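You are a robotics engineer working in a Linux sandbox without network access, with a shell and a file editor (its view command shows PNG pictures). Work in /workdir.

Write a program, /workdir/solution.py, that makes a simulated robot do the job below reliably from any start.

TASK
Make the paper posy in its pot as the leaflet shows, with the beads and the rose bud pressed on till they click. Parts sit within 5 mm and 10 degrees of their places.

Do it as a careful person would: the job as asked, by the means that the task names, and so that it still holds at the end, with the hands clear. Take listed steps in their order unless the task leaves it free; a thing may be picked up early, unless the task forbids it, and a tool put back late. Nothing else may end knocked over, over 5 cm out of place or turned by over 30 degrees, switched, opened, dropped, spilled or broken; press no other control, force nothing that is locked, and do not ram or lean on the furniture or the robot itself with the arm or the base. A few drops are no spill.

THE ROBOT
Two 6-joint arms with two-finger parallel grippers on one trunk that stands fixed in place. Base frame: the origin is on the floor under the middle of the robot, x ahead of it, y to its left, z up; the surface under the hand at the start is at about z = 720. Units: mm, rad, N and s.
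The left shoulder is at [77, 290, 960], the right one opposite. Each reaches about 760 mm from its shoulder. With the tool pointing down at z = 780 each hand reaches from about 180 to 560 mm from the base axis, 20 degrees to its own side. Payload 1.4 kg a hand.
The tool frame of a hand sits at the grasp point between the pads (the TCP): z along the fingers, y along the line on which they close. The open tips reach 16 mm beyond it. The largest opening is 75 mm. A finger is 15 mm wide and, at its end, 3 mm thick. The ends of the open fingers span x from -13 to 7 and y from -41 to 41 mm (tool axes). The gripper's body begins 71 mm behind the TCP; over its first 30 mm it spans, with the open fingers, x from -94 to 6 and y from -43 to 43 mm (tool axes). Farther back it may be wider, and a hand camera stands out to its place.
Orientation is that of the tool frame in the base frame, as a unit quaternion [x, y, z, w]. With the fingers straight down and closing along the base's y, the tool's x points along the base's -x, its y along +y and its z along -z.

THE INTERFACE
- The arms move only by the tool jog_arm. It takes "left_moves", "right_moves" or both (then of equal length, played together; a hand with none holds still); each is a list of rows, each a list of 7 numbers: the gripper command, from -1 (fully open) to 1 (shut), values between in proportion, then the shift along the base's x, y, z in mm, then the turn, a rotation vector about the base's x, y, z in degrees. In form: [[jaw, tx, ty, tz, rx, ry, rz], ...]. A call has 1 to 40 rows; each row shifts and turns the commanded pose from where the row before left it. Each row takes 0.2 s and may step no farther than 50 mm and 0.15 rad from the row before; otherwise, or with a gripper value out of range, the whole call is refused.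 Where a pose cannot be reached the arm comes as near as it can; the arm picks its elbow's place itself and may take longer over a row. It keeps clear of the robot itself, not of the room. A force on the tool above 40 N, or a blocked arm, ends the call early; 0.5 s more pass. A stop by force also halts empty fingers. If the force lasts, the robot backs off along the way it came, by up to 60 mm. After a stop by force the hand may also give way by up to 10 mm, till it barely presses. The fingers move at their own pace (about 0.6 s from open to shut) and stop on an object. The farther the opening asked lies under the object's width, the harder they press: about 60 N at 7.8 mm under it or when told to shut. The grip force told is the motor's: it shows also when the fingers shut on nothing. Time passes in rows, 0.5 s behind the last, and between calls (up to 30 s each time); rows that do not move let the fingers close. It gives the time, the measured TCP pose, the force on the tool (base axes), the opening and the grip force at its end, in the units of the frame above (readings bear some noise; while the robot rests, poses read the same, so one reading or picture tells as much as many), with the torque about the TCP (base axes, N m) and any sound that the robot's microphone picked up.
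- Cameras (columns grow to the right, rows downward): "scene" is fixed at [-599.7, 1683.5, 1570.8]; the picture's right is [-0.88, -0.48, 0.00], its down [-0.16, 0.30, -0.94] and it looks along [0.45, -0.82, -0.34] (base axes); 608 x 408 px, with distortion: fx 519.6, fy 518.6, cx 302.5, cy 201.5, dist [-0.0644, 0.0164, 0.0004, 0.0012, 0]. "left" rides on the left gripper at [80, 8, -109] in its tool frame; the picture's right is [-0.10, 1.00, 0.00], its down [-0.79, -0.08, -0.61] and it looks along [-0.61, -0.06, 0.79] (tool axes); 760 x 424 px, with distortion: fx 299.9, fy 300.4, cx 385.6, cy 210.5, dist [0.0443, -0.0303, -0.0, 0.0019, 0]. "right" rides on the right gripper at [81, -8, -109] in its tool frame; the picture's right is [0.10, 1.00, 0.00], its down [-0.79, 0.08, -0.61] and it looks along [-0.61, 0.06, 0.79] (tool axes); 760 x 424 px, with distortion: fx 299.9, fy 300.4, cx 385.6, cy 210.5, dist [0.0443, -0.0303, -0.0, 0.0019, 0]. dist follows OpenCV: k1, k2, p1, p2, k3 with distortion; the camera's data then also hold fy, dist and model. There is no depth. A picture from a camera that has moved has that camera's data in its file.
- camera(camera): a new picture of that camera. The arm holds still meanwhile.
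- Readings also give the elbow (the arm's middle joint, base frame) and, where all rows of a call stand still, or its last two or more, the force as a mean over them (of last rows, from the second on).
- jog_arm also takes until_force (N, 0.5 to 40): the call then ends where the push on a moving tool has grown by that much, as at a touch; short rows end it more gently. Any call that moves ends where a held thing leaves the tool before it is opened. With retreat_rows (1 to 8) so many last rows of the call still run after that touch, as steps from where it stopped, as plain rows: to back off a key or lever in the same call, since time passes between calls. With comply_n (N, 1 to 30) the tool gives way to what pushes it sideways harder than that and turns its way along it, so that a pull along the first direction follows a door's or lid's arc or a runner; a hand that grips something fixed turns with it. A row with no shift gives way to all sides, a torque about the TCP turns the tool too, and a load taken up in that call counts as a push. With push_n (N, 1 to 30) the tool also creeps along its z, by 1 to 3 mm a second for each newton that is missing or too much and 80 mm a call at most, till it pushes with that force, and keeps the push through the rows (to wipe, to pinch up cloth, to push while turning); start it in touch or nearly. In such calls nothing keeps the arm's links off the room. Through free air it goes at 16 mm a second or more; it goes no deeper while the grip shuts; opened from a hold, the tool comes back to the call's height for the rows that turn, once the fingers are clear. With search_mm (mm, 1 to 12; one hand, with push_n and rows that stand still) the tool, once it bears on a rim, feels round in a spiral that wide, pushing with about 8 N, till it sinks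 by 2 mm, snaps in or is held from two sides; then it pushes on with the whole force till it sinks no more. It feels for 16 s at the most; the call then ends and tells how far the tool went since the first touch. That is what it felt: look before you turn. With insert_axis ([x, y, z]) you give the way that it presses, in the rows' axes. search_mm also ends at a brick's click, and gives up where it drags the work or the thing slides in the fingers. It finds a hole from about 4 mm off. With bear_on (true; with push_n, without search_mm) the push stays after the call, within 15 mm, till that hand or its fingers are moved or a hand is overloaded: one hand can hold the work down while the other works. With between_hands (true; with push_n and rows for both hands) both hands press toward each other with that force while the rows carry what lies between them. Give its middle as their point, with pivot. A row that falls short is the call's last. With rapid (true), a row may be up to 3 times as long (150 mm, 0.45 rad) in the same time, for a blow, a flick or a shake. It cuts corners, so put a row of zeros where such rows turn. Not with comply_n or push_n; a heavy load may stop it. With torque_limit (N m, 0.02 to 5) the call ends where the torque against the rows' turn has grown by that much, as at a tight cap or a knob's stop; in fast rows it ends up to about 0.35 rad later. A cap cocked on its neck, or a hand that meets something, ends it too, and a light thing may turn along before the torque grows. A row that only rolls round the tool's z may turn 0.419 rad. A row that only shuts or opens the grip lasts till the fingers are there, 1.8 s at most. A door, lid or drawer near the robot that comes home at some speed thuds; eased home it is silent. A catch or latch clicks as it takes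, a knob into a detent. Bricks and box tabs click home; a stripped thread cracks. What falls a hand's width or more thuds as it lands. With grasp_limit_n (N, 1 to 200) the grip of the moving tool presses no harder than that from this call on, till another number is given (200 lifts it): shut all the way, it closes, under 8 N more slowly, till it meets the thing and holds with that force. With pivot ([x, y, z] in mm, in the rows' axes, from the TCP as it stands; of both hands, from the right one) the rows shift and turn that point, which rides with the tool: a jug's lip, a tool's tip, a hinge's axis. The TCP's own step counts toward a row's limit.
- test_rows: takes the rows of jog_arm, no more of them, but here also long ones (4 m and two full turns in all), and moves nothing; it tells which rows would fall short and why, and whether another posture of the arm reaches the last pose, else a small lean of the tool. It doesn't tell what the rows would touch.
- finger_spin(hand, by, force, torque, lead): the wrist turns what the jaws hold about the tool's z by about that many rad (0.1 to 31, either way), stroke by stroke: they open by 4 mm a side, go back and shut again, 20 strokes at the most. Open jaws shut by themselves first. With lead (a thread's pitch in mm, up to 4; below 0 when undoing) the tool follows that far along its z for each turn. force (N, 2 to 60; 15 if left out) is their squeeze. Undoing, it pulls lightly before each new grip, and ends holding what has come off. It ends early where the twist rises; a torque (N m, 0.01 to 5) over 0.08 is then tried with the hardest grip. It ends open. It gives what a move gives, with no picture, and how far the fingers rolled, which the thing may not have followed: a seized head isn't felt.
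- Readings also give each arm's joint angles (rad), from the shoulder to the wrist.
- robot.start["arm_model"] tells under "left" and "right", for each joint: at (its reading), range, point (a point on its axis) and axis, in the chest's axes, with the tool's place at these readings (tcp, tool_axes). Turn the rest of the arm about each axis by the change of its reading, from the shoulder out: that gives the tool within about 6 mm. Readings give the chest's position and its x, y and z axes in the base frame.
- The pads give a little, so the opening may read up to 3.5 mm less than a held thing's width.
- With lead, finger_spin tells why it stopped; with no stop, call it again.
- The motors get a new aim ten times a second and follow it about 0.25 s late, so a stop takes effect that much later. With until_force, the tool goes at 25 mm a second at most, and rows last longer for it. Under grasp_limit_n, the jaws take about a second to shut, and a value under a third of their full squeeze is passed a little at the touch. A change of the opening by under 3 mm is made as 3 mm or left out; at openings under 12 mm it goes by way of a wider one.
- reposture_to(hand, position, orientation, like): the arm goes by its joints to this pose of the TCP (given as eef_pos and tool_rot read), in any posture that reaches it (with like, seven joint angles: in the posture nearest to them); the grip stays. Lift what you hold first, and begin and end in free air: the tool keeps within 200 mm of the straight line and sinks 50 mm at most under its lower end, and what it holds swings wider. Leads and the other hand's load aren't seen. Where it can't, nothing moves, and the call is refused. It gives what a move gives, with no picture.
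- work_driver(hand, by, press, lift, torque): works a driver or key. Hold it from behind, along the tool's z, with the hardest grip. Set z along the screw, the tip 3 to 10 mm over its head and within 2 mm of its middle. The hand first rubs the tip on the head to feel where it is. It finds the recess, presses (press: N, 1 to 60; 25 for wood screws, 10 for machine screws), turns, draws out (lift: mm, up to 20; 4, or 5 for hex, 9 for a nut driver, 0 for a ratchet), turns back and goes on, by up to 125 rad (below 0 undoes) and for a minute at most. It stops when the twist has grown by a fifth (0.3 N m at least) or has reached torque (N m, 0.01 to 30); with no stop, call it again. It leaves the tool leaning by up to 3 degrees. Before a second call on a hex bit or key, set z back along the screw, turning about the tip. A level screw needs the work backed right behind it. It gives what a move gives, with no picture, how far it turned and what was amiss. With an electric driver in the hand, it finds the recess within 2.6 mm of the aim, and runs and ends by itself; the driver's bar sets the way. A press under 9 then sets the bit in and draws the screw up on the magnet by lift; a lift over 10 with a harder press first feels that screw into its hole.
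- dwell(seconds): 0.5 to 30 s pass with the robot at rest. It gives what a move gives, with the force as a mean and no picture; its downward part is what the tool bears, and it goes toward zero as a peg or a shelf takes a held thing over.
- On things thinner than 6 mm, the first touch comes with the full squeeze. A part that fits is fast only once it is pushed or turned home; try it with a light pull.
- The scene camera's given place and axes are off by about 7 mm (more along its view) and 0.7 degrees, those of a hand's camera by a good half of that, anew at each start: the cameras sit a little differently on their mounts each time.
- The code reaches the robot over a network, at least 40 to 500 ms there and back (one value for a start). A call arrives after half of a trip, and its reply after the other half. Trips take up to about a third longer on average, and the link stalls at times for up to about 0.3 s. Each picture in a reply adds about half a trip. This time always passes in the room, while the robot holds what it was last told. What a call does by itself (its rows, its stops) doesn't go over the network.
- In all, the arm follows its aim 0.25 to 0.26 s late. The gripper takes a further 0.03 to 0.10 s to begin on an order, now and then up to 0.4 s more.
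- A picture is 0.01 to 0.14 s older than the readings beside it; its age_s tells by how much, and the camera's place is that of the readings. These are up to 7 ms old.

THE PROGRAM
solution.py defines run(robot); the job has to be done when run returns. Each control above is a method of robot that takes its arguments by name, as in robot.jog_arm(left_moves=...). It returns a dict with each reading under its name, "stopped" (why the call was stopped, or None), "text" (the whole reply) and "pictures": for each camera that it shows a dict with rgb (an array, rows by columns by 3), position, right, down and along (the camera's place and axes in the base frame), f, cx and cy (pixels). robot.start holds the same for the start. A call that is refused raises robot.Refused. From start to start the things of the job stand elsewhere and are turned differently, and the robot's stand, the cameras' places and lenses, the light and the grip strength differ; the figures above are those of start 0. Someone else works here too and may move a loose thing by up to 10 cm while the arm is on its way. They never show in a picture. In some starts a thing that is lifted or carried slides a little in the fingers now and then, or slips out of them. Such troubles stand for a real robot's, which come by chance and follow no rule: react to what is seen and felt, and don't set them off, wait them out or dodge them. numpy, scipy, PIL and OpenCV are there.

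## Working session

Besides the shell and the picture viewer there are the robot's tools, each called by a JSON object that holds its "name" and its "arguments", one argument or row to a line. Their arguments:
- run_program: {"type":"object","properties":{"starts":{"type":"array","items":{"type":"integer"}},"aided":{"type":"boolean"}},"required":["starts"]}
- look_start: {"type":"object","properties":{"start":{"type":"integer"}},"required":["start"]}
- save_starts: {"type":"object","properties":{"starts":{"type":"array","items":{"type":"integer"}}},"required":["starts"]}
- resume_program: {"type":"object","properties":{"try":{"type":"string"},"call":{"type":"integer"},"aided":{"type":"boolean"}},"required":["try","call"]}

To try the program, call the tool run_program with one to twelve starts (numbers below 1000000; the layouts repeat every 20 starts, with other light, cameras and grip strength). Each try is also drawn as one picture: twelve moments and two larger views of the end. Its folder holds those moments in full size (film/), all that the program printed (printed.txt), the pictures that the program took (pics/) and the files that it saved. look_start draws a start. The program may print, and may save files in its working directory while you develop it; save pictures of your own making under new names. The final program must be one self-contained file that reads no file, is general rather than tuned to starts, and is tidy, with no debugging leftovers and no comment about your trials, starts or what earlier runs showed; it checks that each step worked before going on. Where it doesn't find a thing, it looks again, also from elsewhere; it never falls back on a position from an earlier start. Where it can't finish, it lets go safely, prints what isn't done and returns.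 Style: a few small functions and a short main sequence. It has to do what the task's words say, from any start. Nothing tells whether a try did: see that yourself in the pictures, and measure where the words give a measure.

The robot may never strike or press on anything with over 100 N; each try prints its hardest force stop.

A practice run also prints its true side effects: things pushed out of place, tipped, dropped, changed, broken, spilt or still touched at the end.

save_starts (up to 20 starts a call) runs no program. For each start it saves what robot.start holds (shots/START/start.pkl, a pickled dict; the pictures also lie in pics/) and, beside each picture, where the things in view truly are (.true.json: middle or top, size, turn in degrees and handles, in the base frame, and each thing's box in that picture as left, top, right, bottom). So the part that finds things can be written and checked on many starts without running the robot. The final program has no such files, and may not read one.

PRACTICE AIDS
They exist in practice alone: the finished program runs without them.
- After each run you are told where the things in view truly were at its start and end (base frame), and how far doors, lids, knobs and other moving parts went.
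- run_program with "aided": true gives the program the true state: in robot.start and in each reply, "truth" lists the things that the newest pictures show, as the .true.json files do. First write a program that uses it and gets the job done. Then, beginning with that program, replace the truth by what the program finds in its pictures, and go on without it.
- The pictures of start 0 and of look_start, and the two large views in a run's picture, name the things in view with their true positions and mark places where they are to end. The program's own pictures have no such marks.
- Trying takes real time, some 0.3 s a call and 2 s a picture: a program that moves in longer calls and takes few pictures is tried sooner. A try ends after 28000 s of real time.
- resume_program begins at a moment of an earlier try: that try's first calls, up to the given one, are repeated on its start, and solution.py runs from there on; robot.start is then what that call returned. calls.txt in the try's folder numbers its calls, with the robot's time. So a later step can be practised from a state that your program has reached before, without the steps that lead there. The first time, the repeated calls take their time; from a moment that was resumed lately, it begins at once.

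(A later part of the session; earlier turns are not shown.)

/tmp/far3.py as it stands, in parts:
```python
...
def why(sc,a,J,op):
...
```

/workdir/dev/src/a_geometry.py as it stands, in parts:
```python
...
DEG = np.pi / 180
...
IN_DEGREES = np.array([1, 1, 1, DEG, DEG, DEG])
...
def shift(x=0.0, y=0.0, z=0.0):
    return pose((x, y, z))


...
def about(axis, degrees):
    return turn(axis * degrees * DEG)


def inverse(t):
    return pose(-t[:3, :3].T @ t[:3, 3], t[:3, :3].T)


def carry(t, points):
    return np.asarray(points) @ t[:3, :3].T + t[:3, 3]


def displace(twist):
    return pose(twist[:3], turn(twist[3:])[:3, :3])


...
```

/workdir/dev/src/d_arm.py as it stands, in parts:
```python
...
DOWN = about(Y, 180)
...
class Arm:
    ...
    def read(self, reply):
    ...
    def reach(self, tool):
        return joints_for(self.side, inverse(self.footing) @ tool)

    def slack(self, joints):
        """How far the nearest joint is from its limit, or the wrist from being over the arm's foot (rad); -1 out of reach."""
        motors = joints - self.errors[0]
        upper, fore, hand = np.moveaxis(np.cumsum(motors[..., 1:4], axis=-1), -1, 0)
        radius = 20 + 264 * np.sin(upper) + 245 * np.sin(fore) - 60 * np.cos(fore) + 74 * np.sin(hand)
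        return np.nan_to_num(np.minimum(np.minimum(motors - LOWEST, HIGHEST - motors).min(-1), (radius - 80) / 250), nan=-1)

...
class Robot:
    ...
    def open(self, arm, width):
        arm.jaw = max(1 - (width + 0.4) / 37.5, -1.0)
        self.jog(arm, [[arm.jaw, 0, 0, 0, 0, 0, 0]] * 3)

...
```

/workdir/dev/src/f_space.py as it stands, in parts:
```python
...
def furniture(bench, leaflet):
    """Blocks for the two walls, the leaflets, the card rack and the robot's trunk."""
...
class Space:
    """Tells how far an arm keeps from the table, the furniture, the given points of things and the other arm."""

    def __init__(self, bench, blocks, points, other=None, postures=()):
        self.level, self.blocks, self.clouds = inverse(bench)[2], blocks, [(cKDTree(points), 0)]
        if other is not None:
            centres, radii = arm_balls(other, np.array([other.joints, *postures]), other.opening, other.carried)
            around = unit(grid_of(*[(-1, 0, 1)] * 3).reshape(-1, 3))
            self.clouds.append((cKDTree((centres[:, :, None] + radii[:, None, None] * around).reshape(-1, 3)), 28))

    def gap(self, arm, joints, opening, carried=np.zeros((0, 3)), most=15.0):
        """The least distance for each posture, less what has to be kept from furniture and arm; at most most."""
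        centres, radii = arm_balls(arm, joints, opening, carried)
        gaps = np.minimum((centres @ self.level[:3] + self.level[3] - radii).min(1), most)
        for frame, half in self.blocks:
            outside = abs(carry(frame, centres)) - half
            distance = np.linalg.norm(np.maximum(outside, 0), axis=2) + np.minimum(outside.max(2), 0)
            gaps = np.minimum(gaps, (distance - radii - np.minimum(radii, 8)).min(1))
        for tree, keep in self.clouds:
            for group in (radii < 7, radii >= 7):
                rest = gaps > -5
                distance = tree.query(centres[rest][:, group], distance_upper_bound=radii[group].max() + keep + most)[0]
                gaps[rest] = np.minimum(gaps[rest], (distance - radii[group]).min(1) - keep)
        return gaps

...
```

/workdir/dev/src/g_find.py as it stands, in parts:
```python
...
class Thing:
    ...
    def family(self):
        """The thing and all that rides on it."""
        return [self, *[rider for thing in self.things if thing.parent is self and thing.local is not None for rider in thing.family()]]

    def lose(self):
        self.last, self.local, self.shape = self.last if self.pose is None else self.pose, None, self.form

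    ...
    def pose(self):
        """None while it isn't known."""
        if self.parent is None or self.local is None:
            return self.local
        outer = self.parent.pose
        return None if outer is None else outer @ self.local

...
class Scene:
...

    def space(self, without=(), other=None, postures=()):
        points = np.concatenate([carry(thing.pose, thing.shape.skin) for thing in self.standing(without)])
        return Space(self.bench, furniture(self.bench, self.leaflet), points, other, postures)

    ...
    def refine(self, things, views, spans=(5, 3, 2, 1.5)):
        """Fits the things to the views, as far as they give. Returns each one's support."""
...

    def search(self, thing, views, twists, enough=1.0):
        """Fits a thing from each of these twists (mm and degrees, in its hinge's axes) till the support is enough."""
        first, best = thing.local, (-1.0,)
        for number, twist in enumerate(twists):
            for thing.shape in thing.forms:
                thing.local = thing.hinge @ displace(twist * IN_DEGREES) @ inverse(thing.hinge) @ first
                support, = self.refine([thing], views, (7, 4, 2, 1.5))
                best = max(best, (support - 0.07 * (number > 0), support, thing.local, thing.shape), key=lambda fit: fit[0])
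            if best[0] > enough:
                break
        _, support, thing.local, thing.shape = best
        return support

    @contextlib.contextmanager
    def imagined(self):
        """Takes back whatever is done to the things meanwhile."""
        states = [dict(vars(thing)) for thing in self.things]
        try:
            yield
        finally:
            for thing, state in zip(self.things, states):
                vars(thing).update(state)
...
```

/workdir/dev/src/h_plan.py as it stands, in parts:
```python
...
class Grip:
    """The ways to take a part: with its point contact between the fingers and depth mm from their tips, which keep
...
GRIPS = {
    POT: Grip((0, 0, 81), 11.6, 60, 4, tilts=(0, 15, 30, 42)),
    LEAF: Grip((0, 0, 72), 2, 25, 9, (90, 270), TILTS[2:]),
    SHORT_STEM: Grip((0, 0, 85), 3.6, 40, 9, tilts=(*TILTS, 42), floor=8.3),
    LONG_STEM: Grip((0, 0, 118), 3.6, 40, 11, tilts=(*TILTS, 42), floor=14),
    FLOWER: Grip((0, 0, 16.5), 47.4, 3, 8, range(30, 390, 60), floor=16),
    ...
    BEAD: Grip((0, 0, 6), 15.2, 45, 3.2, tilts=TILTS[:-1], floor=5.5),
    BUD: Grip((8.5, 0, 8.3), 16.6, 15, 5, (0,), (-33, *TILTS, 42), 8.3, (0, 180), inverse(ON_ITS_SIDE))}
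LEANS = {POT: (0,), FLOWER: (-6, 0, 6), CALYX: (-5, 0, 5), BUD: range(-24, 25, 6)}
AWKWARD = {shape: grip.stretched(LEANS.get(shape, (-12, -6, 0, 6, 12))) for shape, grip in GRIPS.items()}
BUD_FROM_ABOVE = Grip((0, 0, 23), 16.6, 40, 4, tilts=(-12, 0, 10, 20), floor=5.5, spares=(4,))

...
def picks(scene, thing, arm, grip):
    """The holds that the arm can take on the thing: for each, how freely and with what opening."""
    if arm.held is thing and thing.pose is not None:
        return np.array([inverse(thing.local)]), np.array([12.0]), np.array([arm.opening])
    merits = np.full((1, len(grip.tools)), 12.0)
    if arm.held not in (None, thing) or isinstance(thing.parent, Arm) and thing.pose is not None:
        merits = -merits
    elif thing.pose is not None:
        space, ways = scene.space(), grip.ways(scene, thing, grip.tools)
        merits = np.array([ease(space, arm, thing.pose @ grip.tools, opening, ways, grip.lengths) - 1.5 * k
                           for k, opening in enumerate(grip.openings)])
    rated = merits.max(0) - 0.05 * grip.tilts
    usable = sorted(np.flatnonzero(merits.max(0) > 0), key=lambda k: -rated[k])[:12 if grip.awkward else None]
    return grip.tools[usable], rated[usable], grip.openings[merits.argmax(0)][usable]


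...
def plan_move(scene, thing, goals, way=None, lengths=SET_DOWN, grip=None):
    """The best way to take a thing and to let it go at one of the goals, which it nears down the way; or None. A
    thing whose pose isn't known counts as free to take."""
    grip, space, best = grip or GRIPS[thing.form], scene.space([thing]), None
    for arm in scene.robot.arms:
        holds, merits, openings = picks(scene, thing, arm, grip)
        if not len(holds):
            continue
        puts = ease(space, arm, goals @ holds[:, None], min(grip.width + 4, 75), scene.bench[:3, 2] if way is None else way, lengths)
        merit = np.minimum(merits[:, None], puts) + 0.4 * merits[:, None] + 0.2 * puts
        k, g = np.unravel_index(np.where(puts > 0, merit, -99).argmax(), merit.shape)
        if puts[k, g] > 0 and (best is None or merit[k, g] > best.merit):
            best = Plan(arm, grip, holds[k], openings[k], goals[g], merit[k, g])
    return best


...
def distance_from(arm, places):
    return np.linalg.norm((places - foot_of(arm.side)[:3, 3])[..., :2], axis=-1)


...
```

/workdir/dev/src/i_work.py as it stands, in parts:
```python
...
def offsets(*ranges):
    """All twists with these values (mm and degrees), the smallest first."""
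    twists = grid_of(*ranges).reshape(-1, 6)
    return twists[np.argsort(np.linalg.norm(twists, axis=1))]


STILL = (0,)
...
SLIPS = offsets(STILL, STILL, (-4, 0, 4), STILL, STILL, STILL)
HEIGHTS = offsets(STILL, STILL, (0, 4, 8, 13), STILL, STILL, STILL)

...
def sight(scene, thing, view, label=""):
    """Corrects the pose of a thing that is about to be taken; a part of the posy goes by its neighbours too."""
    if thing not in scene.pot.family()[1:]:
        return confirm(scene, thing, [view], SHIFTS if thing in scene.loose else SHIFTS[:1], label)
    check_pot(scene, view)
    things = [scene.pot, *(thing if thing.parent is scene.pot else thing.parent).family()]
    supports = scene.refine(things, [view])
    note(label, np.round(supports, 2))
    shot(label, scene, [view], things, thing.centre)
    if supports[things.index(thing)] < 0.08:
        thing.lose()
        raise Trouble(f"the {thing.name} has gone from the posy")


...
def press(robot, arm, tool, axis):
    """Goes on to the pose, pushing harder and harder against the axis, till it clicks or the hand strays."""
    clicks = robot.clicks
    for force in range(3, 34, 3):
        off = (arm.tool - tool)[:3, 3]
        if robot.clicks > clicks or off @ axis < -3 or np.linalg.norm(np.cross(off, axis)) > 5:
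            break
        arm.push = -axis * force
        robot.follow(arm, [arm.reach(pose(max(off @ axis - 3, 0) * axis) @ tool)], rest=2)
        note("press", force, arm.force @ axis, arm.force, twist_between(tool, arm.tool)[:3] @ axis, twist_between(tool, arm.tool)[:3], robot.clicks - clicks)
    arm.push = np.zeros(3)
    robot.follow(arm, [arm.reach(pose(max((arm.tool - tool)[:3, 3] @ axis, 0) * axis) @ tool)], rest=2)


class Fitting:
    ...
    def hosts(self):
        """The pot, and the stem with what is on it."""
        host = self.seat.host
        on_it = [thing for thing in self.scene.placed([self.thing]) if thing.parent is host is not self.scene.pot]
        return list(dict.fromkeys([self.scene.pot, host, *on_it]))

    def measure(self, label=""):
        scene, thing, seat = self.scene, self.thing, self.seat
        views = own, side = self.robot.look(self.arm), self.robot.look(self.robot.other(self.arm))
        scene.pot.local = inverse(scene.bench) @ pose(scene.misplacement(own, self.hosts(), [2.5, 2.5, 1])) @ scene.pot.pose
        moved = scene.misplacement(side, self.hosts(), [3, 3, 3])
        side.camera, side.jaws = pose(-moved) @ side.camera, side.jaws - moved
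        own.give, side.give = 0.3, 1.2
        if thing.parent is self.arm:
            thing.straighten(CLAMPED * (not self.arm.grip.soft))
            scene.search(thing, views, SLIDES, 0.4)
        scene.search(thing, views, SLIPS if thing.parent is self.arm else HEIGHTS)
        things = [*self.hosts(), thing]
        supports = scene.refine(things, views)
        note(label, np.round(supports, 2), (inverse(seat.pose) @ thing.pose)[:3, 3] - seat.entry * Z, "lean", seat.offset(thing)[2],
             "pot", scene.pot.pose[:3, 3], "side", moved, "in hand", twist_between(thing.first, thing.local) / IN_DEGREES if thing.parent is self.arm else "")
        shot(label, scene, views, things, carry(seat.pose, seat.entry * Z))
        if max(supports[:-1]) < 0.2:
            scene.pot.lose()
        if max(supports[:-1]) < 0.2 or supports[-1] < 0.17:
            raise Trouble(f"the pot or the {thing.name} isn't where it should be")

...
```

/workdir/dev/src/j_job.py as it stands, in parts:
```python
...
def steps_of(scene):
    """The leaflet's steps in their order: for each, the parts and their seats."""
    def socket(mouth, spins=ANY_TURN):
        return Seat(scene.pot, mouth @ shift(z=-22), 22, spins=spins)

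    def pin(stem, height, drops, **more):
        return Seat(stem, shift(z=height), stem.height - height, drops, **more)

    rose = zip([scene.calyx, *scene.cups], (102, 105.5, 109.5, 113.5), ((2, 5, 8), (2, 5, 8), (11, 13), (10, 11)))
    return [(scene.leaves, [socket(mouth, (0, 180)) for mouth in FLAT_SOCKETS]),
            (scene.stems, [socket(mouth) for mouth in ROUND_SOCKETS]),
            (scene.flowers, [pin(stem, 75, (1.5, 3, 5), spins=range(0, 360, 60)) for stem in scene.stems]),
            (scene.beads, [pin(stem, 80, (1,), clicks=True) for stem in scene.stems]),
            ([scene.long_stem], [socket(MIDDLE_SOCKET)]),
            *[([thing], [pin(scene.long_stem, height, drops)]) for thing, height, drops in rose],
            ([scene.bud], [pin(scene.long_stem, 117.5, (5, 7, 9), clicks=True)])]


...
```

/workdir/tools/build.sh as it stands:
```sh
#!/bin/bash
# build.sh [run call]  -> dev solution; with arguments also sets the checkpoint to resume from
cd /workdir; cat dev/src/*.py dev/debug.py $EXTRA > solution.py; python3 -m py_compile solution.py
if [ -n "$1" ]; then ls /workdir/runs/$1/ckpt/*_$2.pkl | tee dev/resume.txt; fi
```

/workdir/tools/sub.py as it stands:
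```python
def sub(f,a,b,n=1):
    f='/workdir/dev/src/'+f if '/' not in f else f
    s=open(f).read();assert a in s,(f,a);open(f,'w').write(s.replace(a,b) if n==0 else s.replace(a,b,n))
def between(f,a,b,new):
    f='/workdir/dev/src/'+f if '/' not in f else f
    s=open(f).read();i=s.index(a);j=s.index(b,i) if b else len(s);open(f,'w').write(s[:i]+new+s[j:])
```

View /workdir/view/a.png

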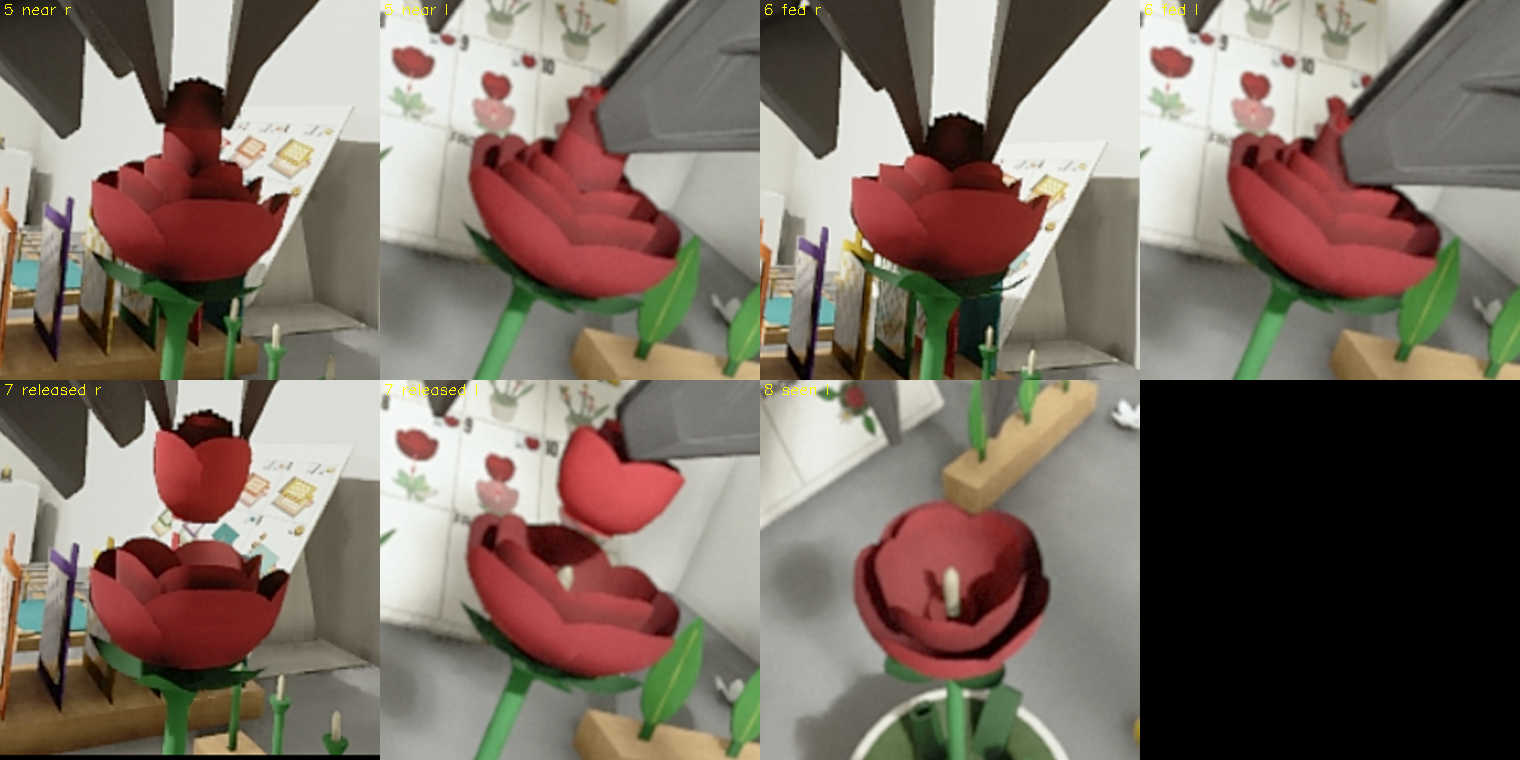

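```bash
cd /workdir; cat > /tmp/ed4.py <<'E'
exec(open('/workdir/tools/sub.py').read())
sub('h_plan.py',"BUD: Grip((8.5, 0, 8.3), 16.6","BUD: Grip((10, 0, 8.3), 16.6")
sub('h_plan.py',"Grip((0, 0, 23), 16.6, 40, 4, tilts=(-12, 0, 10, 20), floor=5.5, spares=(4,))","Grip((0, 0, 24.5), 16.6, 40, 3, tilts=(-12, 0, 10, 20), floor=4, spares=(5,))")
sub('j_job.py',"117.5, (5, 7, 9), clicks","117.5, (8, 9), clicks")
E
python /tmp/ed4.py; tools/build.sh 022_start18 301
```

```text
/workdir/runs/022_start18/ckpt/669.70_301.pkl
```

{"name": "resume_program", "arguments": {
  "try": "022_start18",
  "call": 301
}}

```text
start 18: the program ran to its end; ended at 854 s after 82 calls; force stops 0; side effects: none; picture: runs/025_start18/film.png
truly, at the start (base frame, mm): posy pot middle [573.0, -106.0, 763.0], turned -178.0 degrees; paper leaf middle [539.0, -257.0, 782.0], turned 0.0 degrees; paper leaf middle [539.0, -323.0, 782.0], turned 0.0 degrees; paper leaf middle [539.0, -389.0, 782.0], turned 0.0 degrees; short stem middle [540.0, 152.0, 770.0], turned -90.0 degrees; star flower middle [477.0, -414.0, 728.0], turned -145.0 degrees; short stem middle [540.0, 102.0, 770.0], turned -90.0 degrees; star flower middle [352.0, -453.0, 728.0], turned 91.0 degrees; short stem middle [540.0, 52.0, 770.0], turned -90.0 degrees; star flower middle [635.0, -434.0, 728.0], turned -33.0 degrees; long stem middle [540.0, 2.0, 791.0], turned -90.0 degrees; rose calyx middle [434.0, 97.0, 725.0], turned -52.0 degrees; large petal cup middle [400.0, -1.0, 733.0], turned 33.0 degrees; middle petal cup middle [434.0, -228.0, 733.0], turned -118.0 degrees; small petal cup middle [426.0, -163.0, 732.0], turned 129.0 degrees; yellow bead middle [468.0, -36.0, 727.0], turned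 -87.0 degrees
truly, at the end (base frame, mm): posy pot middle [391.0, -43.0, 763.0], turned 128.0 degrees; paper leaf middle [540.0, -257.0, 782.0], turned 0.0 degrees; paper leaf middle [539.0, -323.0, 782.0], turned 0.0 degrees; paper leaf middle [539.0, -389.0, 782.0], turned 0.0 degrees; short stem middle [540.0, 152.0, 770.0], turned -90.0 degrees; star flower middle [477.0, -414.0, 728.0], turned -145.0 degrees; short stem middle [540.0, 102.0, 770.0], turned -90.0 degrees; star flower middle [352.0, -453.0, 728.0], turned 91.0 degrees; short stem middle [540.0, 52.0, 770.0], turned -90.0 degrees; star flower middle [635.0, -434.0, 728.0], turned -33.0 degrees; long stem middle [390.0, -43.0, 848.0], turned -114.0 degrees; rose calyx middle [390.0, -44.0, 890.0], turned -66.0 degrees; large petal cup middle [389.0, -42.0, 902.0], turned 69.0 degrees; middle petal cup middle [389.0, -42.0, 906.0], turned -112.0 degrees; small petal cup middle [389.0, -41.0, 910.0], turned 74.0 degrees; yellow bead middle [416.0, -442.0, 727.0], turned -173.0 degrees
```

```bash
cd /workdir; cut -c1-240 runs/025_start18/log.txt | head -50
```

```text
   0 resumed /workdir/runs/022_start18/ckpt/669.70_301.pkl 669.7 [ 0.34 -0.15  1.02 -0.83  0.07  0.33]
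   0 resumed /workdir/runs/022_start18/ckpt/669.70_301.pkl 669.7 [-0.08  0.77 -1.87  3.62 -1.08 -1.19]
 670 ##### checkpoint call 302 real 2 cpu 0
 670 ===== fit bud right 13.86 tilt 48.0 drop 8.0
 684 seen bud 0.56 [ 1.26 -0.71  0.09  0.   -0.    0.26]
[1] 690 close bud 0.45 [-0.56  0.16 -0.36  0.   -0.    0.11]
[2] 698 gripped 0.56 15.9 [-1.05 -0.21  0.2 ]
 701 lifted 15.9
 701 lifted bud 0.49 [-0.46 -0.1  -0.1   0.91 -0.23  0.73]
[3] 712 pot pot 0.47 [ 1.8  -0.82  0.02 -0.01  0.   -0.35]
[4] 722 above [0.5  0.52 0.63 0.31 0.37 0.64 0.49] [-2.39 -2.84 23.84] lean 1.3 pot [381.97 -47.72 717.43] side [-0.04  0.4   0.57] in hand [ 0.63  0.14  0.15 -0.2   0.61 -0.25]
[5] 727 near [0.53 0.55 0.53 0.37 0.3  0.66 0.42] [ 0.28 -0.44  4.79] lean 0.4 pot [382.25 -47.46 717.53] side [-0.44  0.32  0.39] in hand [ 0.76  0.21 -0.   -0.36  0.26 -0.31]
[6] 732   hover 0.5
 734   advanced [-0.75 -0.88 -2.43] [-0.3 -0.3  0.9]
 735   advanced [-0.36 -0.46 -3.45] [0.1 0.5 0.3]
 735 fed [0.47 0.54 0.53 0.35 0.26 0.64 0.32] [-0.49 -0.58 -3.38] lean 0.52 pot [382.94 -47.72 717.67] side [-0.92  0.61  0.3 ] in hand [ 0.82  0.08 -0.22 -0.24  0.43 -0.22]
[7] 739 down [-0.68 -0.7   7.89] [ 3.  -0.4 -0.7]
 743 released [0.5  0.56 0.6  0.32 0.29 0.66 0.36] [  0.54  -0.27 -11.13] lean 4.33 pot [381.89 -47.31 717.39] side [-0.67  0.14  0.65] in hand 
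[8] 743 ===== bring home bud right 16.03 tilt 20.0 21.6
 759 seen [0.46 0.12 0.55 0.35 0.23 0.24 0.31]
[9] 765 close [0.49 0.29 0.63 0.39 0.24 0.2  0.54]
[10] 770 gripped 0.78 15.7 [-0.96 -0.44 -0.25]
 782 press 3 2.24 [-2.9 -1.6  2.2] -0.37 [ 0.4  -0.67 -0.38] 0
 784 press 6 5.44 [-1.9 -1.9  5.4] -1.28 [ 0.3  -0.79 -1.3 ] 0
 785 press 9 9.73 [-0.8 -1.8  9.7] -2.26 [-0.6  -0.49 -2.27] 0
 786 press 12 11.41 [ 0.2 -0.7 11.4] -3.7 [ 0.39 -0.32 -3.7 ] 0
 792 released [0.5  0.11 0.15 0.12 0.1  0.16 0.18] [  0.02  -0.15 -11.52] lean 0.77 pot [380.67 -45.96 718.72] side [ 0.27 -1.   -0.3 ] in hand 
[11] 792 ===== bring home bud right 16.03 tilt 20.0 21.6
 805 seen [0.47 0.19 0.63 0.25 0.23 0.22 0.4 ]
[12] 809 close [0.46 0.29 0.62 0.3  0.31 0.29 0.59]
[13] 818 gripped 1.15 15.2 [-0.58 -0.34  0.94]
 830 press 3 4.56 [1.1 2.4 4.5] 0.49 [-0.15 -0.32  0.5 ] 0
 832 press 6 6.7 [-0.1  0.   6.7] -0.08 [-0.59 -0.58 -0.06] 0
 833   HEARD None ['heard: snap']
 833 press 9 9.6 [-0.1  0.3  9.6] -1.74 [-1.18 -0.71 -1.71] 1
 839 released [0.5  0.53 0.58 0.28 0.32 0.53 0.27] [ -0.02   0.02 -12.25] lean 1.0 pot [380.53 -47.11 718.58] side [ 1.78  0.05 -0.83] in hand 
[14] 854 DONE
 854 real time 267.35 cpu 17.15 MB 238
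```

```bash
cd /workdir; export OMP_NUM_THREADS=1 OPENBLAS_NUM_THREADS=1; python tools/show.py 025_start18 8,10,11,14 55 380 1 4 2>&1 | tail -3; grep -h -B1 -A1 "press" runs/020_start1[4578]/log.txt | grep -v "^--" | cut -c1-130 | head -70
```

```text
1162 fed [0.5  0.21 0.54 0.22] [-0.77 -0.56 -4.44] lean 0.69 pot [390.58 -95.16 718.27] side [-0.63 -0.03 -0.23] in hand [-1.08  0
[108]1166 press 3 3.11 [-0.6  0.5  3.3] 1.2 [-0.94  0.54  1.09] 0
1167 press 6 5.52 [-0.8 -0.2  5.7] 0.91 [-0.73  0.54  0.86] 0
1169 press 9 8.65 [-2.4  0.1  8.6] 0.42 [-0.64  0.54  0.35] 0
1170 press 12 11.17 [-2.8 -2.  10.7] 0.01 [-0.89  0.65 -0.17] 0
1171   HEARD None ['heard: snap']
1171 press 15 14.46 [-3.6 -0.8 14.3] -1.0 [-0.15  1.06 -0.89] 1
1177 released [0.5  0.25 0.6  0.72] [ 0.2  -0.11 -8.19] lean 1.14 pot [391.05 -95.36 718.61] side [-0.33 -0.25 -0.87] in hand 
1253 fed [0.5  0.66 0.46 0.56] [-0.1   0.24 -6.05] lean 1.56 pot [390.33 -95.15 718.68] side [-0.39 -0.58  0.01] in hand [-0.12  0
[116]1256 press 3 3.3 [-1.4  2.3  2.6] 0.85 [-0.54 -0.09  0.99] 0
1257 press 6 7.63 [2.8 2.5 7.2] 0.37 [-1.23  0.01  0.44] 0
1258   HEARD None ['heard: snap']
1258 press 9 9.7 [-0.2  4.3  8.7] -1.15 [-2.44 -0.57 -0.95] 1
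1264 released [0.51 0.72 0.47 0.61] [-0.06  0.21 -8.8 ] lean 0.63 pot [390.42 -95.35 718.46] side [-0.46 -0.57 -0.06] in hand 
1331 fed [0.45 0.64 0.48 0.57] [-0.08 -0.37 -6.23] lean 0.09 pot [390.79 -95.88 719.  ] side [-1.15  0.22  0.33] in hand [-0.08  0
[124]1334 press 3 5.06 [ 1.8 -1.1  4.6] 0.53 [-0.2  -0.08  0.65] 0
1335 press 6 7.64 [ 4.1 -1.   6.5] -0.44 [-0.5   0.12 -0.25] 0
1337 press 9 10.49 [ 3.  -3.   9.7] -0.86 [-1.31 -0.09 -0.42] 0
1338 press 12 11.03 [ 0.7 -2.5 11.4] -1.45 [-1.63 -0.03 -0.92] 0
1339   HEARD None ['heard: snap']
1339 press 15 15.86 [ 6.2 -2.5 14.4] -3.11 [-2.94  0.27 -2.13] 1
1345 released [0.46 0.58 0.52 0.73] [-0.05 -0.1  -8.72] lean 0.54 pot [390.47 -95.67 718.84] side [-1.05 -0.11  0.15] in hand 
1136 fed [0.46 0.44 0.46 0.26] [-0.41 -0.24 -4.63] lean 0.93 pot [383.23 -92.27 716.77] side [ 2.21 -0.17 -1.46] in hand [-0.28  0
[96]1140 press 3 3.32 [-2.5 -2.   2.2] 0.81 [-0.26 -0.13  0.76] 0
1142 press 6 7.08 [-2.5 -2.1  6.3] 0.46 [-0.27 -0.11  0.37] 0
1143 press 9 9.42 [-4.2 -3.   8. ] 0.23 [-0.36 -0.14  0.08] 0
1145 press 12 12.42 [-5.  -3.4 10.9] 0.2 [-0.51 -0.59 -0.11] 0
1146 press 15 14.84 [-5.2 -3.7 13.4] -0.31 [-0.48 -0.37 -0.62] 0
1148   HEARD None ['heard: snap']
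1148 press 18 17.9 [-6.5 -4.  16.2] -1.41 [-0.09 -0.17 -1.62] 1
1154 released [0.47 0.44 0.56 0.63] [ 0.01 -0.08 -8.94] lean 0.23 pot [383.93 -92.32 717.05] side [ 1.72  0.17 -1.41] in hand 
1233 fed [0.47 0.61 0.49 0.35] [-0.38  0.01 -2.13] lean 1.23 pot [384.45 -91.6  716.28] side [-0.11 -0.91 -0.56] in hand [ 0.39 -0
[104]1238 press 3 2.18 [-2.7  2.3  1.4] 1.46 [-1.83  1.85  0.8 ] 0
1239 press 6 7.31 [-1.7  3.   6.7] 0.62 [-1.94  1.16  0.19] 0
1240 press 9 9.14 [-0.4  4.3  8.1] 0.12 [-2.24  1.27 -0.4 ] 0
1242 press 12 11.71 [ 1.1  3.6 11.2] -0.73 [-2.68  1.23 -1.3 ] 0
1243   HEARD None ['heard: snap']
1243 press 15 13.81 [ 1.4  3.6 13.5] -1.65 [-2.64  0.98 -2.21] 1
1249 released [0.48 0.71 0.57 0.41] [ 0.26  0.31 -8.29] lean 0.98 pot [384.49 -91.76 716.87] side [-1.07 -0.78  0.47] in hand 
1324 fed [0.43 0.48 0.44 0.23] [-0.49 -0.55 -5.3 ] lean 0.16 pot [384.17 -92.61 716.74] side [ 0.63  0.87 -0.56] in hand [ 0.41  0
[112]1328 press 3 5.26 [ 3.1 -0.5  4.4] 0.1 [-1.49  1.36  1.06] 0
1329 press 6 6.42 [ 2.2 -0.4  6.1] -1.46 [-2.27  2.2  -0.13] 0
1331 press 9 9.19 [ 1.1 -1.6  9.4] -1.8 [-2.53  2.1  -0.43] 0
1332 press 12 11.15 [ 1.9 -3.5 10.8] -2.45 [-2.76  1.83 -1.12] 0
1334   HEARD None ['heard: snap']
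1334 press 15 15.55 [ 6.2 -2.3 14.1] -4.01 [-3.97  1.93 -2.3 ] 1
1340 released [0.43 0.48 0.48 0.49] [-0.47 -0.08 -8.54] lean 1.88 pot [383.92 -93.42 716.36] side [ 1.11  2.27 -0.09] in hand 
1167 fed [0.48 0.62 0.58 0.21] [-0.58  0.03 -4.52] lean 1.32 pot [ 395.25 -113.67  720.71] side [-0.87 -0.51  0.05] in hand [-0.61
[110]1170 press 3 4.39 [-3.3  3.5  3.3] 0.97 [-1.65 -0.17  1.21] 0
1171 press 6 7.15 [-1.7  5.   5.6] 0.66 [-1.05 -0.68  1.09] 0
1173 press 9 11.04 [-0.7  4.1 10.3] 0.12 [-1.78  0.36  0.01] 0
1174 press 12 12.52 [ 1.8  3.4 12.2] -0.35 [-2.23  0.44 -0.53] 0
1175   HEARD None ['heard: snap']
1175 press 15 15.55 [-2.4  6.3 14.3] -1.41 [-2.62 -0.21 -1.38] 1
1180 released [0.48 0.72 0.64 0.6 ] [-0.1   0.36 -8.43] lean 0.75 pot [ 395.14 -113.67  720.74] side [-1.7  -0.34  0.88] in hand 
1243 fed [0.42 0.36 0.45 0.65] [-0.24 -0.25 -7.09] lean 1.7 pot [ 394.89 -114.01  721.01] side [ 0.71  0.81 -0.28] in hand [ 0.41 
[118]1245 press 3 0.74 [-4.9 -2.2  2.3] -0.49 [-1.54  1.76  0.51] 0
1246 press 6 6.72 [ 2.9 -0.2  6.2] -1.73 [-1.89  2.17 -0.62] 0
1248   HEARD None ['heard: snap']
1248 press 9 9.47 [ 4.3 -0.1  8.7] -3.02 [-2.88  1.93 -1.7 ] 1
1253 released [0.45 0.34 0.58 0.59] [ 0.07  0.   -8.75] lean 0.44 pot [ 394.52 -114.57  720.39] side [1.04 1.6  0.35] in hand 
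1329 fed [0.46 0.35 0.47 0.19] [-0.53 -0.01 -4.1 ] lean 1.55 pot [ 394.25 -114.98  720.29] side [-0.66  1.53  0.94] in hand [-0.49
[126]1332 press 3 3.29 [-2.7 -1.2  2.3] 0.83 [-1.41 -0.95  0.16] 0
1333 press 6 7.08 [-3.2 -2.8  5.9] 0.5 [-0.78 -0.94  0.04] 0
1334 press 9 9.78 [-3.9 -2.7  8.6] -0.26 [-0.59  0.15 -0.47] 0
1335 press 12 11.08 [-5.3 -3.1  9.4] -0.64 [-0.45 -0.31 -0.95] 0
1336 press 15 12.74 [-4.2 -1.  12.1] -1.18 [-0.45 -0.46 -1.57] 0
1338   HEARD None ['heard: snap']
1338 press 18 14.31 [-6.  -1.6 13. ] -2.15 [-1.05 -0.04 -2.76] 1
1343 released [0.49 0.26 0.43 0.47] [ 0.41 -0.2  -8.88] lean 1.1 pot [ 394.4  -114.99  721.42] side [ 2.58 -0.45 -2.63] in hand 
```

View /workdir/view/a.png

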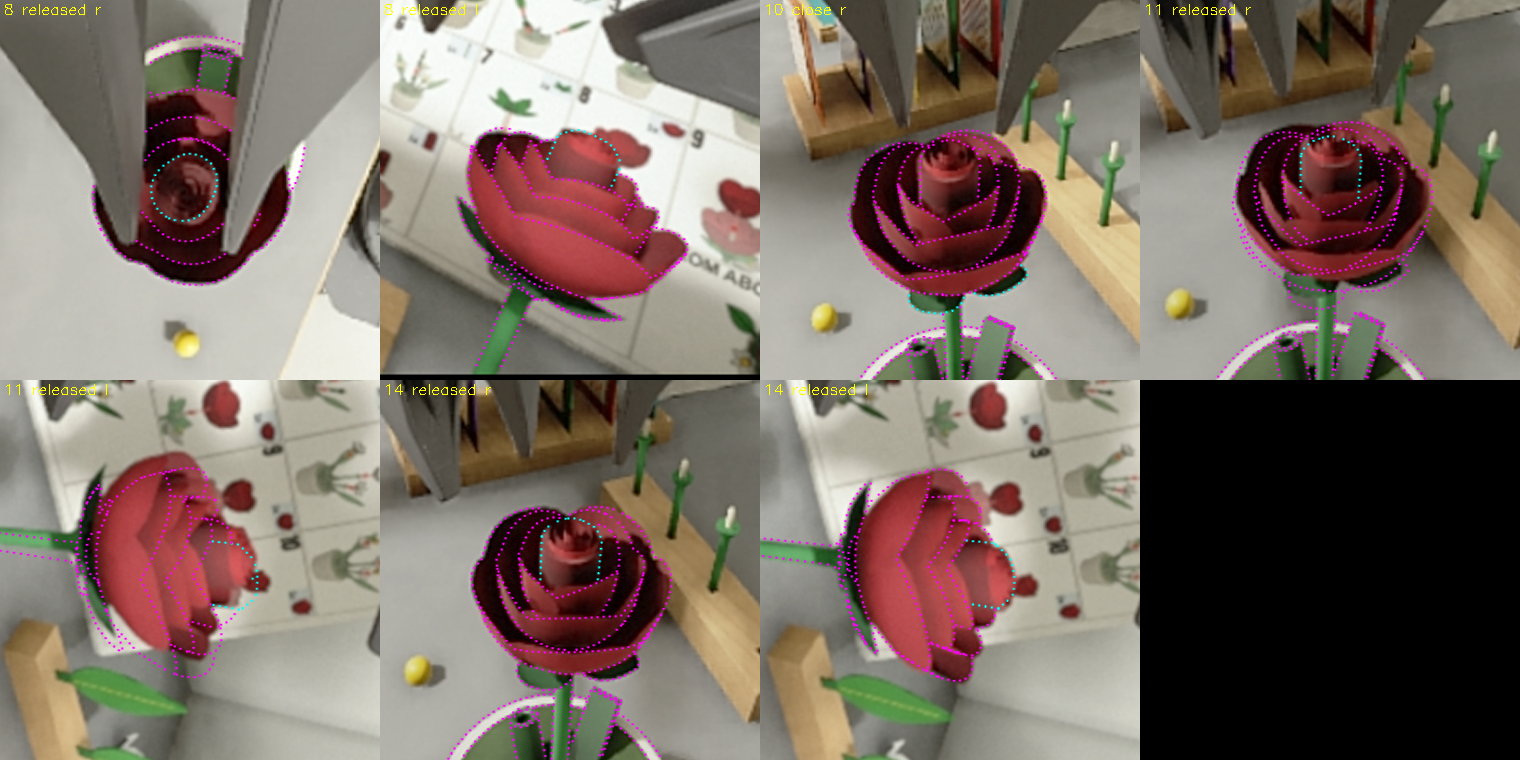

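```bash
cd /workdir; export OMP_NUM_THREADS=1 OPENBLAS_NUM_THREADS=1; cat > /tmp/ed5.py <<'E'
exec(open('/workdir/tools/sub.py').read())
sub('i_work.py',"off @ axis < -3 or np.linalg.norm(np.cross(off, axis)) > 5:","off @ axis < -3 - 0.15 * force or np.linalg.norm(np.cross(off, axis)) > 4 + 0.15 * force:")
between('g_find.py','    def search(self, thing, views, twists','    @contextlib','''    def search(self, thing, views, twists, enough=1.0, riders=()):
        """Fits a thing from each of these twists (mm and degrees, in its hinge's axes) till the support is enough."""
        things = [thing, *riders]
        first, fits = [each.local for each in things], []
        for number, twist in enumerate(twists):
            for thing.shape in thing.forms:
                for each, local in zip(things, first):
                    each.local = local
                thing.local = thing.hinge @ displace(twist * IN_DEGREES) @ inverse(thing.hinge) @ thing.local
                support = np.mean(self.refine(things, views, (7, 4, 2, 1.5)))
                fits.append((support - 0.07 * (number > 0), support, thing.shape, [each.local for each in things]))
            merit, support, thing.shape, places = max(fits, key=lambda fit: fit[0])
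            if merit > enough:
                break
        for each, local in zip(things, places):
            each.local = local
        return support

''')
sub('i_work.py','''        own.give, side.give = 0.3, 1.2
''','''        own.give, side.give = 0.3, 1.2
        if seat.host is scene.long_stem:
            scene.search(seat.host, views, SWAYS, 0.33, self.hosts()[2:])
''')
sub('i_work.py','''HEIGHTS = ''','''SWAYS = offsets(STILL, STILL, STILL, (-2, 0, 2), (-2, 0, 2), STILL)
HEIGHTS = ''')
sub('i_work.py','''    things = [scene.pot, *(thing if thing.parent is scene.pot else thing.parent).family()]
''','''    things = [scene.pot, *(thing if thing.parent is scene.pot else thing.parent).family()]
    scene.search(things[1], [view], SWAYS, 0.3, things[2:])
''')
E
python /tmp/ed5.py; cat > /tmp/b1.py <<'E'
exec(open('/tmp/far3.py').read().split("if __name__")[0])
for s,b in ((2,(125,327)),(9,(161,303)),(4,(54,145))):
    robot,views,sc=load_scene(s)
    for t in sc.leaves+sc.stems: t.lose()
    th=min(sc.beads,key=lambda t:np.linalg.norm(carry(inverse(sc.bench),t.centre)[:2]-b))
    print(s,th.pose[:3,3],[distance_from(a,th.centre) for a in robot.arms], 'bench',sc.bench[:3,3], [(t.name,carry(inverse(sc.bench),t.centre)[:2].round()) for t in sc.loose if np.linalg.norm(t.centre-th.centre)<160])
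    par=np.array(list(itertools.product(range(0,360,4),range(-50,71,3),range(-30,31,6))))
    T=np.array([about(Z,sp)@shift(z=6)@about(X,le)@about(Y,-ti)@DOWN@shift(-3.5*np.sin(ti*DEG),0,-13.5) for sp,ti,le in par])
    for a in robot.arms:
        J=a.reach(th.pose@T);ok=a.slack(J)>0.02
        if not ok.any(): continue
        sp=sc.space([th]);sp.level=sp.level+[0,0,0,2];g=np.concatenate([sp.gap(a,j,22) for j in np.array_split(J[ok],ok.sum()//400+1)])
        for k in np.argsort(-g)[:4]: print(s,a.name,par[ok][k],g[k].round(1),'slack',a.slack(J[ok][k]).round(2),J[ok][k].round(2),why(sc,a,J[ok][k],22))
E
python /tmp/b1.py
```

```text
2 [653.95 147.31 714.67] [np.float64(743.5758750069881), np.float64(613.2788007517778)] bench [ 525.22 -177.89  716.49] [('middle cup', array([185., 268.])), ('bead', array([125., 327.]))]
2 right [ 40  64 -30] -28.3 slack 0.1 [ 0.64  1.67  0.45 -0.16  1.4  -0.64] ['table -30 r22@[86, 0, -120]', 'leaflet -22 r22@[86, -16, -120]', 'cards 2 r10@[-80, 25, -49]', 'trunk -11 r40@[-39, 104, -631]', 'racks 4 r14@[-20, 41, -73]', 'bead 4 r1@[4, 13, 14]']
2 right [ 32  64 -30] -28.3 slack 0.04 [ 0.68  1.7   0.4  -0.13  1.56 -0.57] ['table -30 r22@[86, 0, -120]', 'leaflet -3 r22@[86, -16, -120]', 'cards -8 r10@[-80, 25, -49]', 'trunk -15 r40@[10, 39, -639]', 'racks -1 r22@[86, 0, -120]', 'bead 4 r1@[3, 13, 14]']
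2 right [ 36  64 -30] -28.3 slack 0.09 [ 0.66  1.68  0.45 -0.16  1.48 -0.61] ['table -30 r22@[86, 0, -120]', 'leaflet -12 r22@[86, -16, -120]', 'cards -3 r10@[-80, 25, -49]', 'trunk -12 r40@[-15, 71, -636]', 'racks 2 r14@[-5, 41, -73]', 'bead 4 r1@[4, 13, 14]']
2 right [ 44  64 -30] -30.9 slack 0.07 [ 0.62  1.69  0.42 -0.13  1.32 -0.68] ['table -30 r22@[86, 0, -120]', 'leaflet -31 r22@[86, -16, -120]', 'trunk -12 r40@[-62, 136, -623]', 'racks 6 r14@[-20, 41, -73]', 'bead 4 r1@[4, 13, 14]']
2 left [352  40  12] 1.8 slack 0.21 [0.37 1.43 0.58 0.61 2.08 0.38] ['table -0 r1@[4, -13, 14]', 'cards 2 r14@[-20, 41, -73]', 'racks 4 r22@[86, 0, -120]', 'bead 4 r1@[1, -13, 14]']
2 left [208 -20  12] 1.7 slack 0.14 [ 0.39  1.41  0.63  0.79  1.83 -1.9 ] ['table -0 r1@[-5, -13, 14]', 'cards 4 r14@[-5, -41, -73]', 'bead 4 r1@[0, -13, 14]']
2 left [212 -23  12] 1.5 slack 0.11 [ 0.41  1.5   0.47  0.87  1.91 -1.81] ['table -0 r1@[-5, -13, 14]', 'trunk 2 r40@[-70, -431, -385]', 'racks 3 r14@[-81, -41, -73]', 'bead 4 r1@[0, -13, 14]']
2 left [208 -23  12] 1.5 slack 0.15 [ 0.41  1.41  0.67  0.74  1.89 -1.89] ['table -0 r1@[-5, -13, 14]', 'racks 3 r14@[-81, -41, -73]', 'bead 4 r1@[0, -13, 14]']
9 [697.22 117.2  709.55] [np.float64(761.7276096146747), np.float64(663.0036005310332)] bench [ 529.77 -182.9   712.48] [('bead', array([161., 303.]))]
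9 left [76 43 -6] 1.7 slack 0.19 [0.29 1.48 0.54 0.38 1.66 0.26] ['table 1 r1@[4, 13, 14]', 'crack 4 r22@[86, 16, -120]', 'cards 4 r35@[-44, 0, -138]', 'trunk 4 r40@[246, 116, -566]', 'racks 2 r22@[86, 0, -120]', 'bead 4 r1@[1, -13, 14]']
9 left [112  37 -24] -0.5 slack 0.33 [0.29 1.42 0.68 0.34 1.83 0.94] ['table -2 r1@[4, 13, 14]', 'l2 4 r14@[-81, 41, -73]', 'cards -0 r35@[-44, 0, -137]', 'racks 1 r22@[86, 16, -120]', 'bead 4 r1@[3, 13, 14]']
9 left [124  37 -24] -0.5 slack 0.13 [0.33 1.52 0.48 0.52 1.99 1.14] ['table -2 r1@[4, 13, 14]', 'cards 1 r14@[-51, 41, -73]', 'trunk 2 r40@[-34, 376, -501]', 'racks 5 r22@[86, 16, -120]', 'bead 4 r1@[4, 13, 14]']
9 left [120  37 -24] -0.5 slack 0.23 [0.32 1.47 0.58 0.44 1.94 1.07] ['table -2 r1@[4, 13, 14]', 'cards 1 r14@[-51, 41, -73]', 'trunk 5 r40@[-3, 357, -518]', 'racks 3 r22@[86, 16, -120]', 'bead 4 r1@[1, 13, 14]']
4 [584.84 -25.18 711.22] [np.float64(592.5240710593969), np.float64(617.4719652484785)] bench [ 531.52 -170.43  712.7 ] [('bead', array([ 54., 145.]))]
4 right [64 25  0] 4.6 slack 0.17 [ 0.47  1.42  0.52  0.79  1.47 -0.2 ] ['table 3 r1@[4, 13, 14]', 'bead 4 r1@[1, 13, 14]']
4 right [68 25  0] 4.6 slack 0.13 [ 0.46  1.43  0.49  0.81  1.44 -0.27] ['table 3 r1@[4, 13, 14]', 'trunk 5 r40@[348, 142, -418]', 'stem 6 r14@[-5, 20, -73]', 'bead 4 r1@[0, 13, 14]']
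4 right [72 25  0] 3.8 slack 0.08 [ 0.46  1.46  0.44  0.85  1.41 -0.34] ['table 3 r1@[4, 13, 14]', 'trunk 4 r40@[338, 176, -412]', 'stem 5 r14@[-5, 20, -73]', 'bead 4 r1@[0, 13, 14]']
4 right [56 25  6] 3.3 slack 0.14 [ 0.44  1.43  0.49  0.8   1.43 -0.06] ['table 1 r1@[4, -13, 14]', 'trunk 5 r40@[367, 60, -421]', 'bead 4 r1@[1, 13, 14]']
4 left [292  49   6] 3.3 slack 0.33 [ 0.4   1.4   0.69  0.58  0.81 -1.06] ['table 1 r1@[4, -13, 14]', 'bead 4 r1@[4, -13, 14]']
4 left [296  49   6] 3.3 slack 0.48 [ 0.41  1.33  0.84  0.44  0.85 -0.97] ['table 1 r1@[4, -13, 14]', 'stem 6 r10@[-80, -25, -49]', 'bead 4 r1@[4, -13, 14]']
4 left [292  46   6] 3.3 slack 0.26 [ 0.42  1.42  0.63  0.65  0.86 -1.07] ['table 1 r1@[4, -13, 14]', 'stem 4 r10@[-80, -25, -49]', 'bead 4 r1@[3, -13, 14]']
4 left [296  46   6] 3.3 slack 0.42 [ 0.42  1.35  0.78  0.51  0.9  -0.98] ['table 1 r1@[4, -13, 14]', 'stem 4 r10@[-80, -25, -49]', 'bead 4 r1@[4, -13, 14]']
```

```bash
cd /workdir; export OMP_NUM_THREADS=1 OPENBLAS_NUM_THREADS=1; cat > /tmp/ed6.py <<'E'
exec(open('/workdir/tools/sub.py').read())
sub('f_space.py','''    """Tells how far an arm keeps from the table, the furniture, the given points of things and the other arm."""

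    def __init__(self, bench, blocks, points, other=None, postures=()):
        self.level, self.blocks, self.clouds = inverse(bench)[2], blocks, [(cKDTree(points), 0)]
''','''    """Tells how far an arm keeps from the table, the furniture, the given points of things and the other arm. In a
    tight space the fingertips may graze the table, and less is kept from the furniture."""

    def __init__(self, bench, blocks, points, other=None, postures=(), tight=False):
        self.level, self.blocks, self.clouds = inverse(bench @ shift(z=-2 * tight))[2], blocks, [(cKDTree(points), 0)]
        self.margin = 4 if tight else 8
''')
sub('f_space.py',"np.minimum(radii, 8)","np.minimum(radii, self.margin)")
sub('g_find.py','''    def space(self, without=(), other=None, postures=()):''','''    def space(self, without=(), other=None, postures=(), tight=False):''')
sub('g_find.py',"points, other, postures)","points, other, postures, tight)")
sub('h_plan.py',"space, ways = scene.space(), grip.ways","space, ways = scene.space(tight=grip.awkward), grip.ways")
sub('h_plan.py',"grip, space, best = grip or GRIPS[thing.form], scene.space([thing]), None","grip, best = grip or GRIPS[thing.form], None\n    space = scene.space([thing], tight=grip.awkward)")
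E
python /tmp/ed6.py; (python tools/dry.py -v 2 > /tmp/d2.txt 2>&1 &); python tools/dry.py -v 9 | grep -v "fit" ; sleep 20; grep -v "fit" /tmp/d2.txt
```

```text
===== move star flower right 18.6 [ 389.  -470.1] 3
===== move pot right 15.6 [ 386.4 -100. ] 4
===== move pot right 17.7 [ 386.4 -100. ] 10
TROUBLE there is no way to move the bead 37
TROUBLE there is no way to move the bead 37
TROUBLE there is no way to move the bead 38
TROUBLE there is no way to move the bead 38
9 FAIL the bead isn't done after 4 tries cpu 37 rows s 560 moves 7 low [] ['TROUBLE there is no way to move the bead']
===== move large cup right 18.6 [ 346.3 -505.8] 5
===== move pot right 17.4 [381.2 -96.2] 6
===== move pot right 17.7 [381.2 -96.2] 12
===== move bead left 8.9 [323.8 124.6] 43
TROUBLE there is no way to move the middle cup 55
TROUBLE there is no way to move the middle cup 55
TROUBLE there is no way to move the middle cup 56
TROUBLE there is no way to move the middle cup 56
2 FAIL the middle cup isn't done after 4 tries cpu 55 rows s 742 moves 8 low ['move bead left 8.9 [323.8 124.6]'] ['TROUBLE there is no way to move the middle cup']
```

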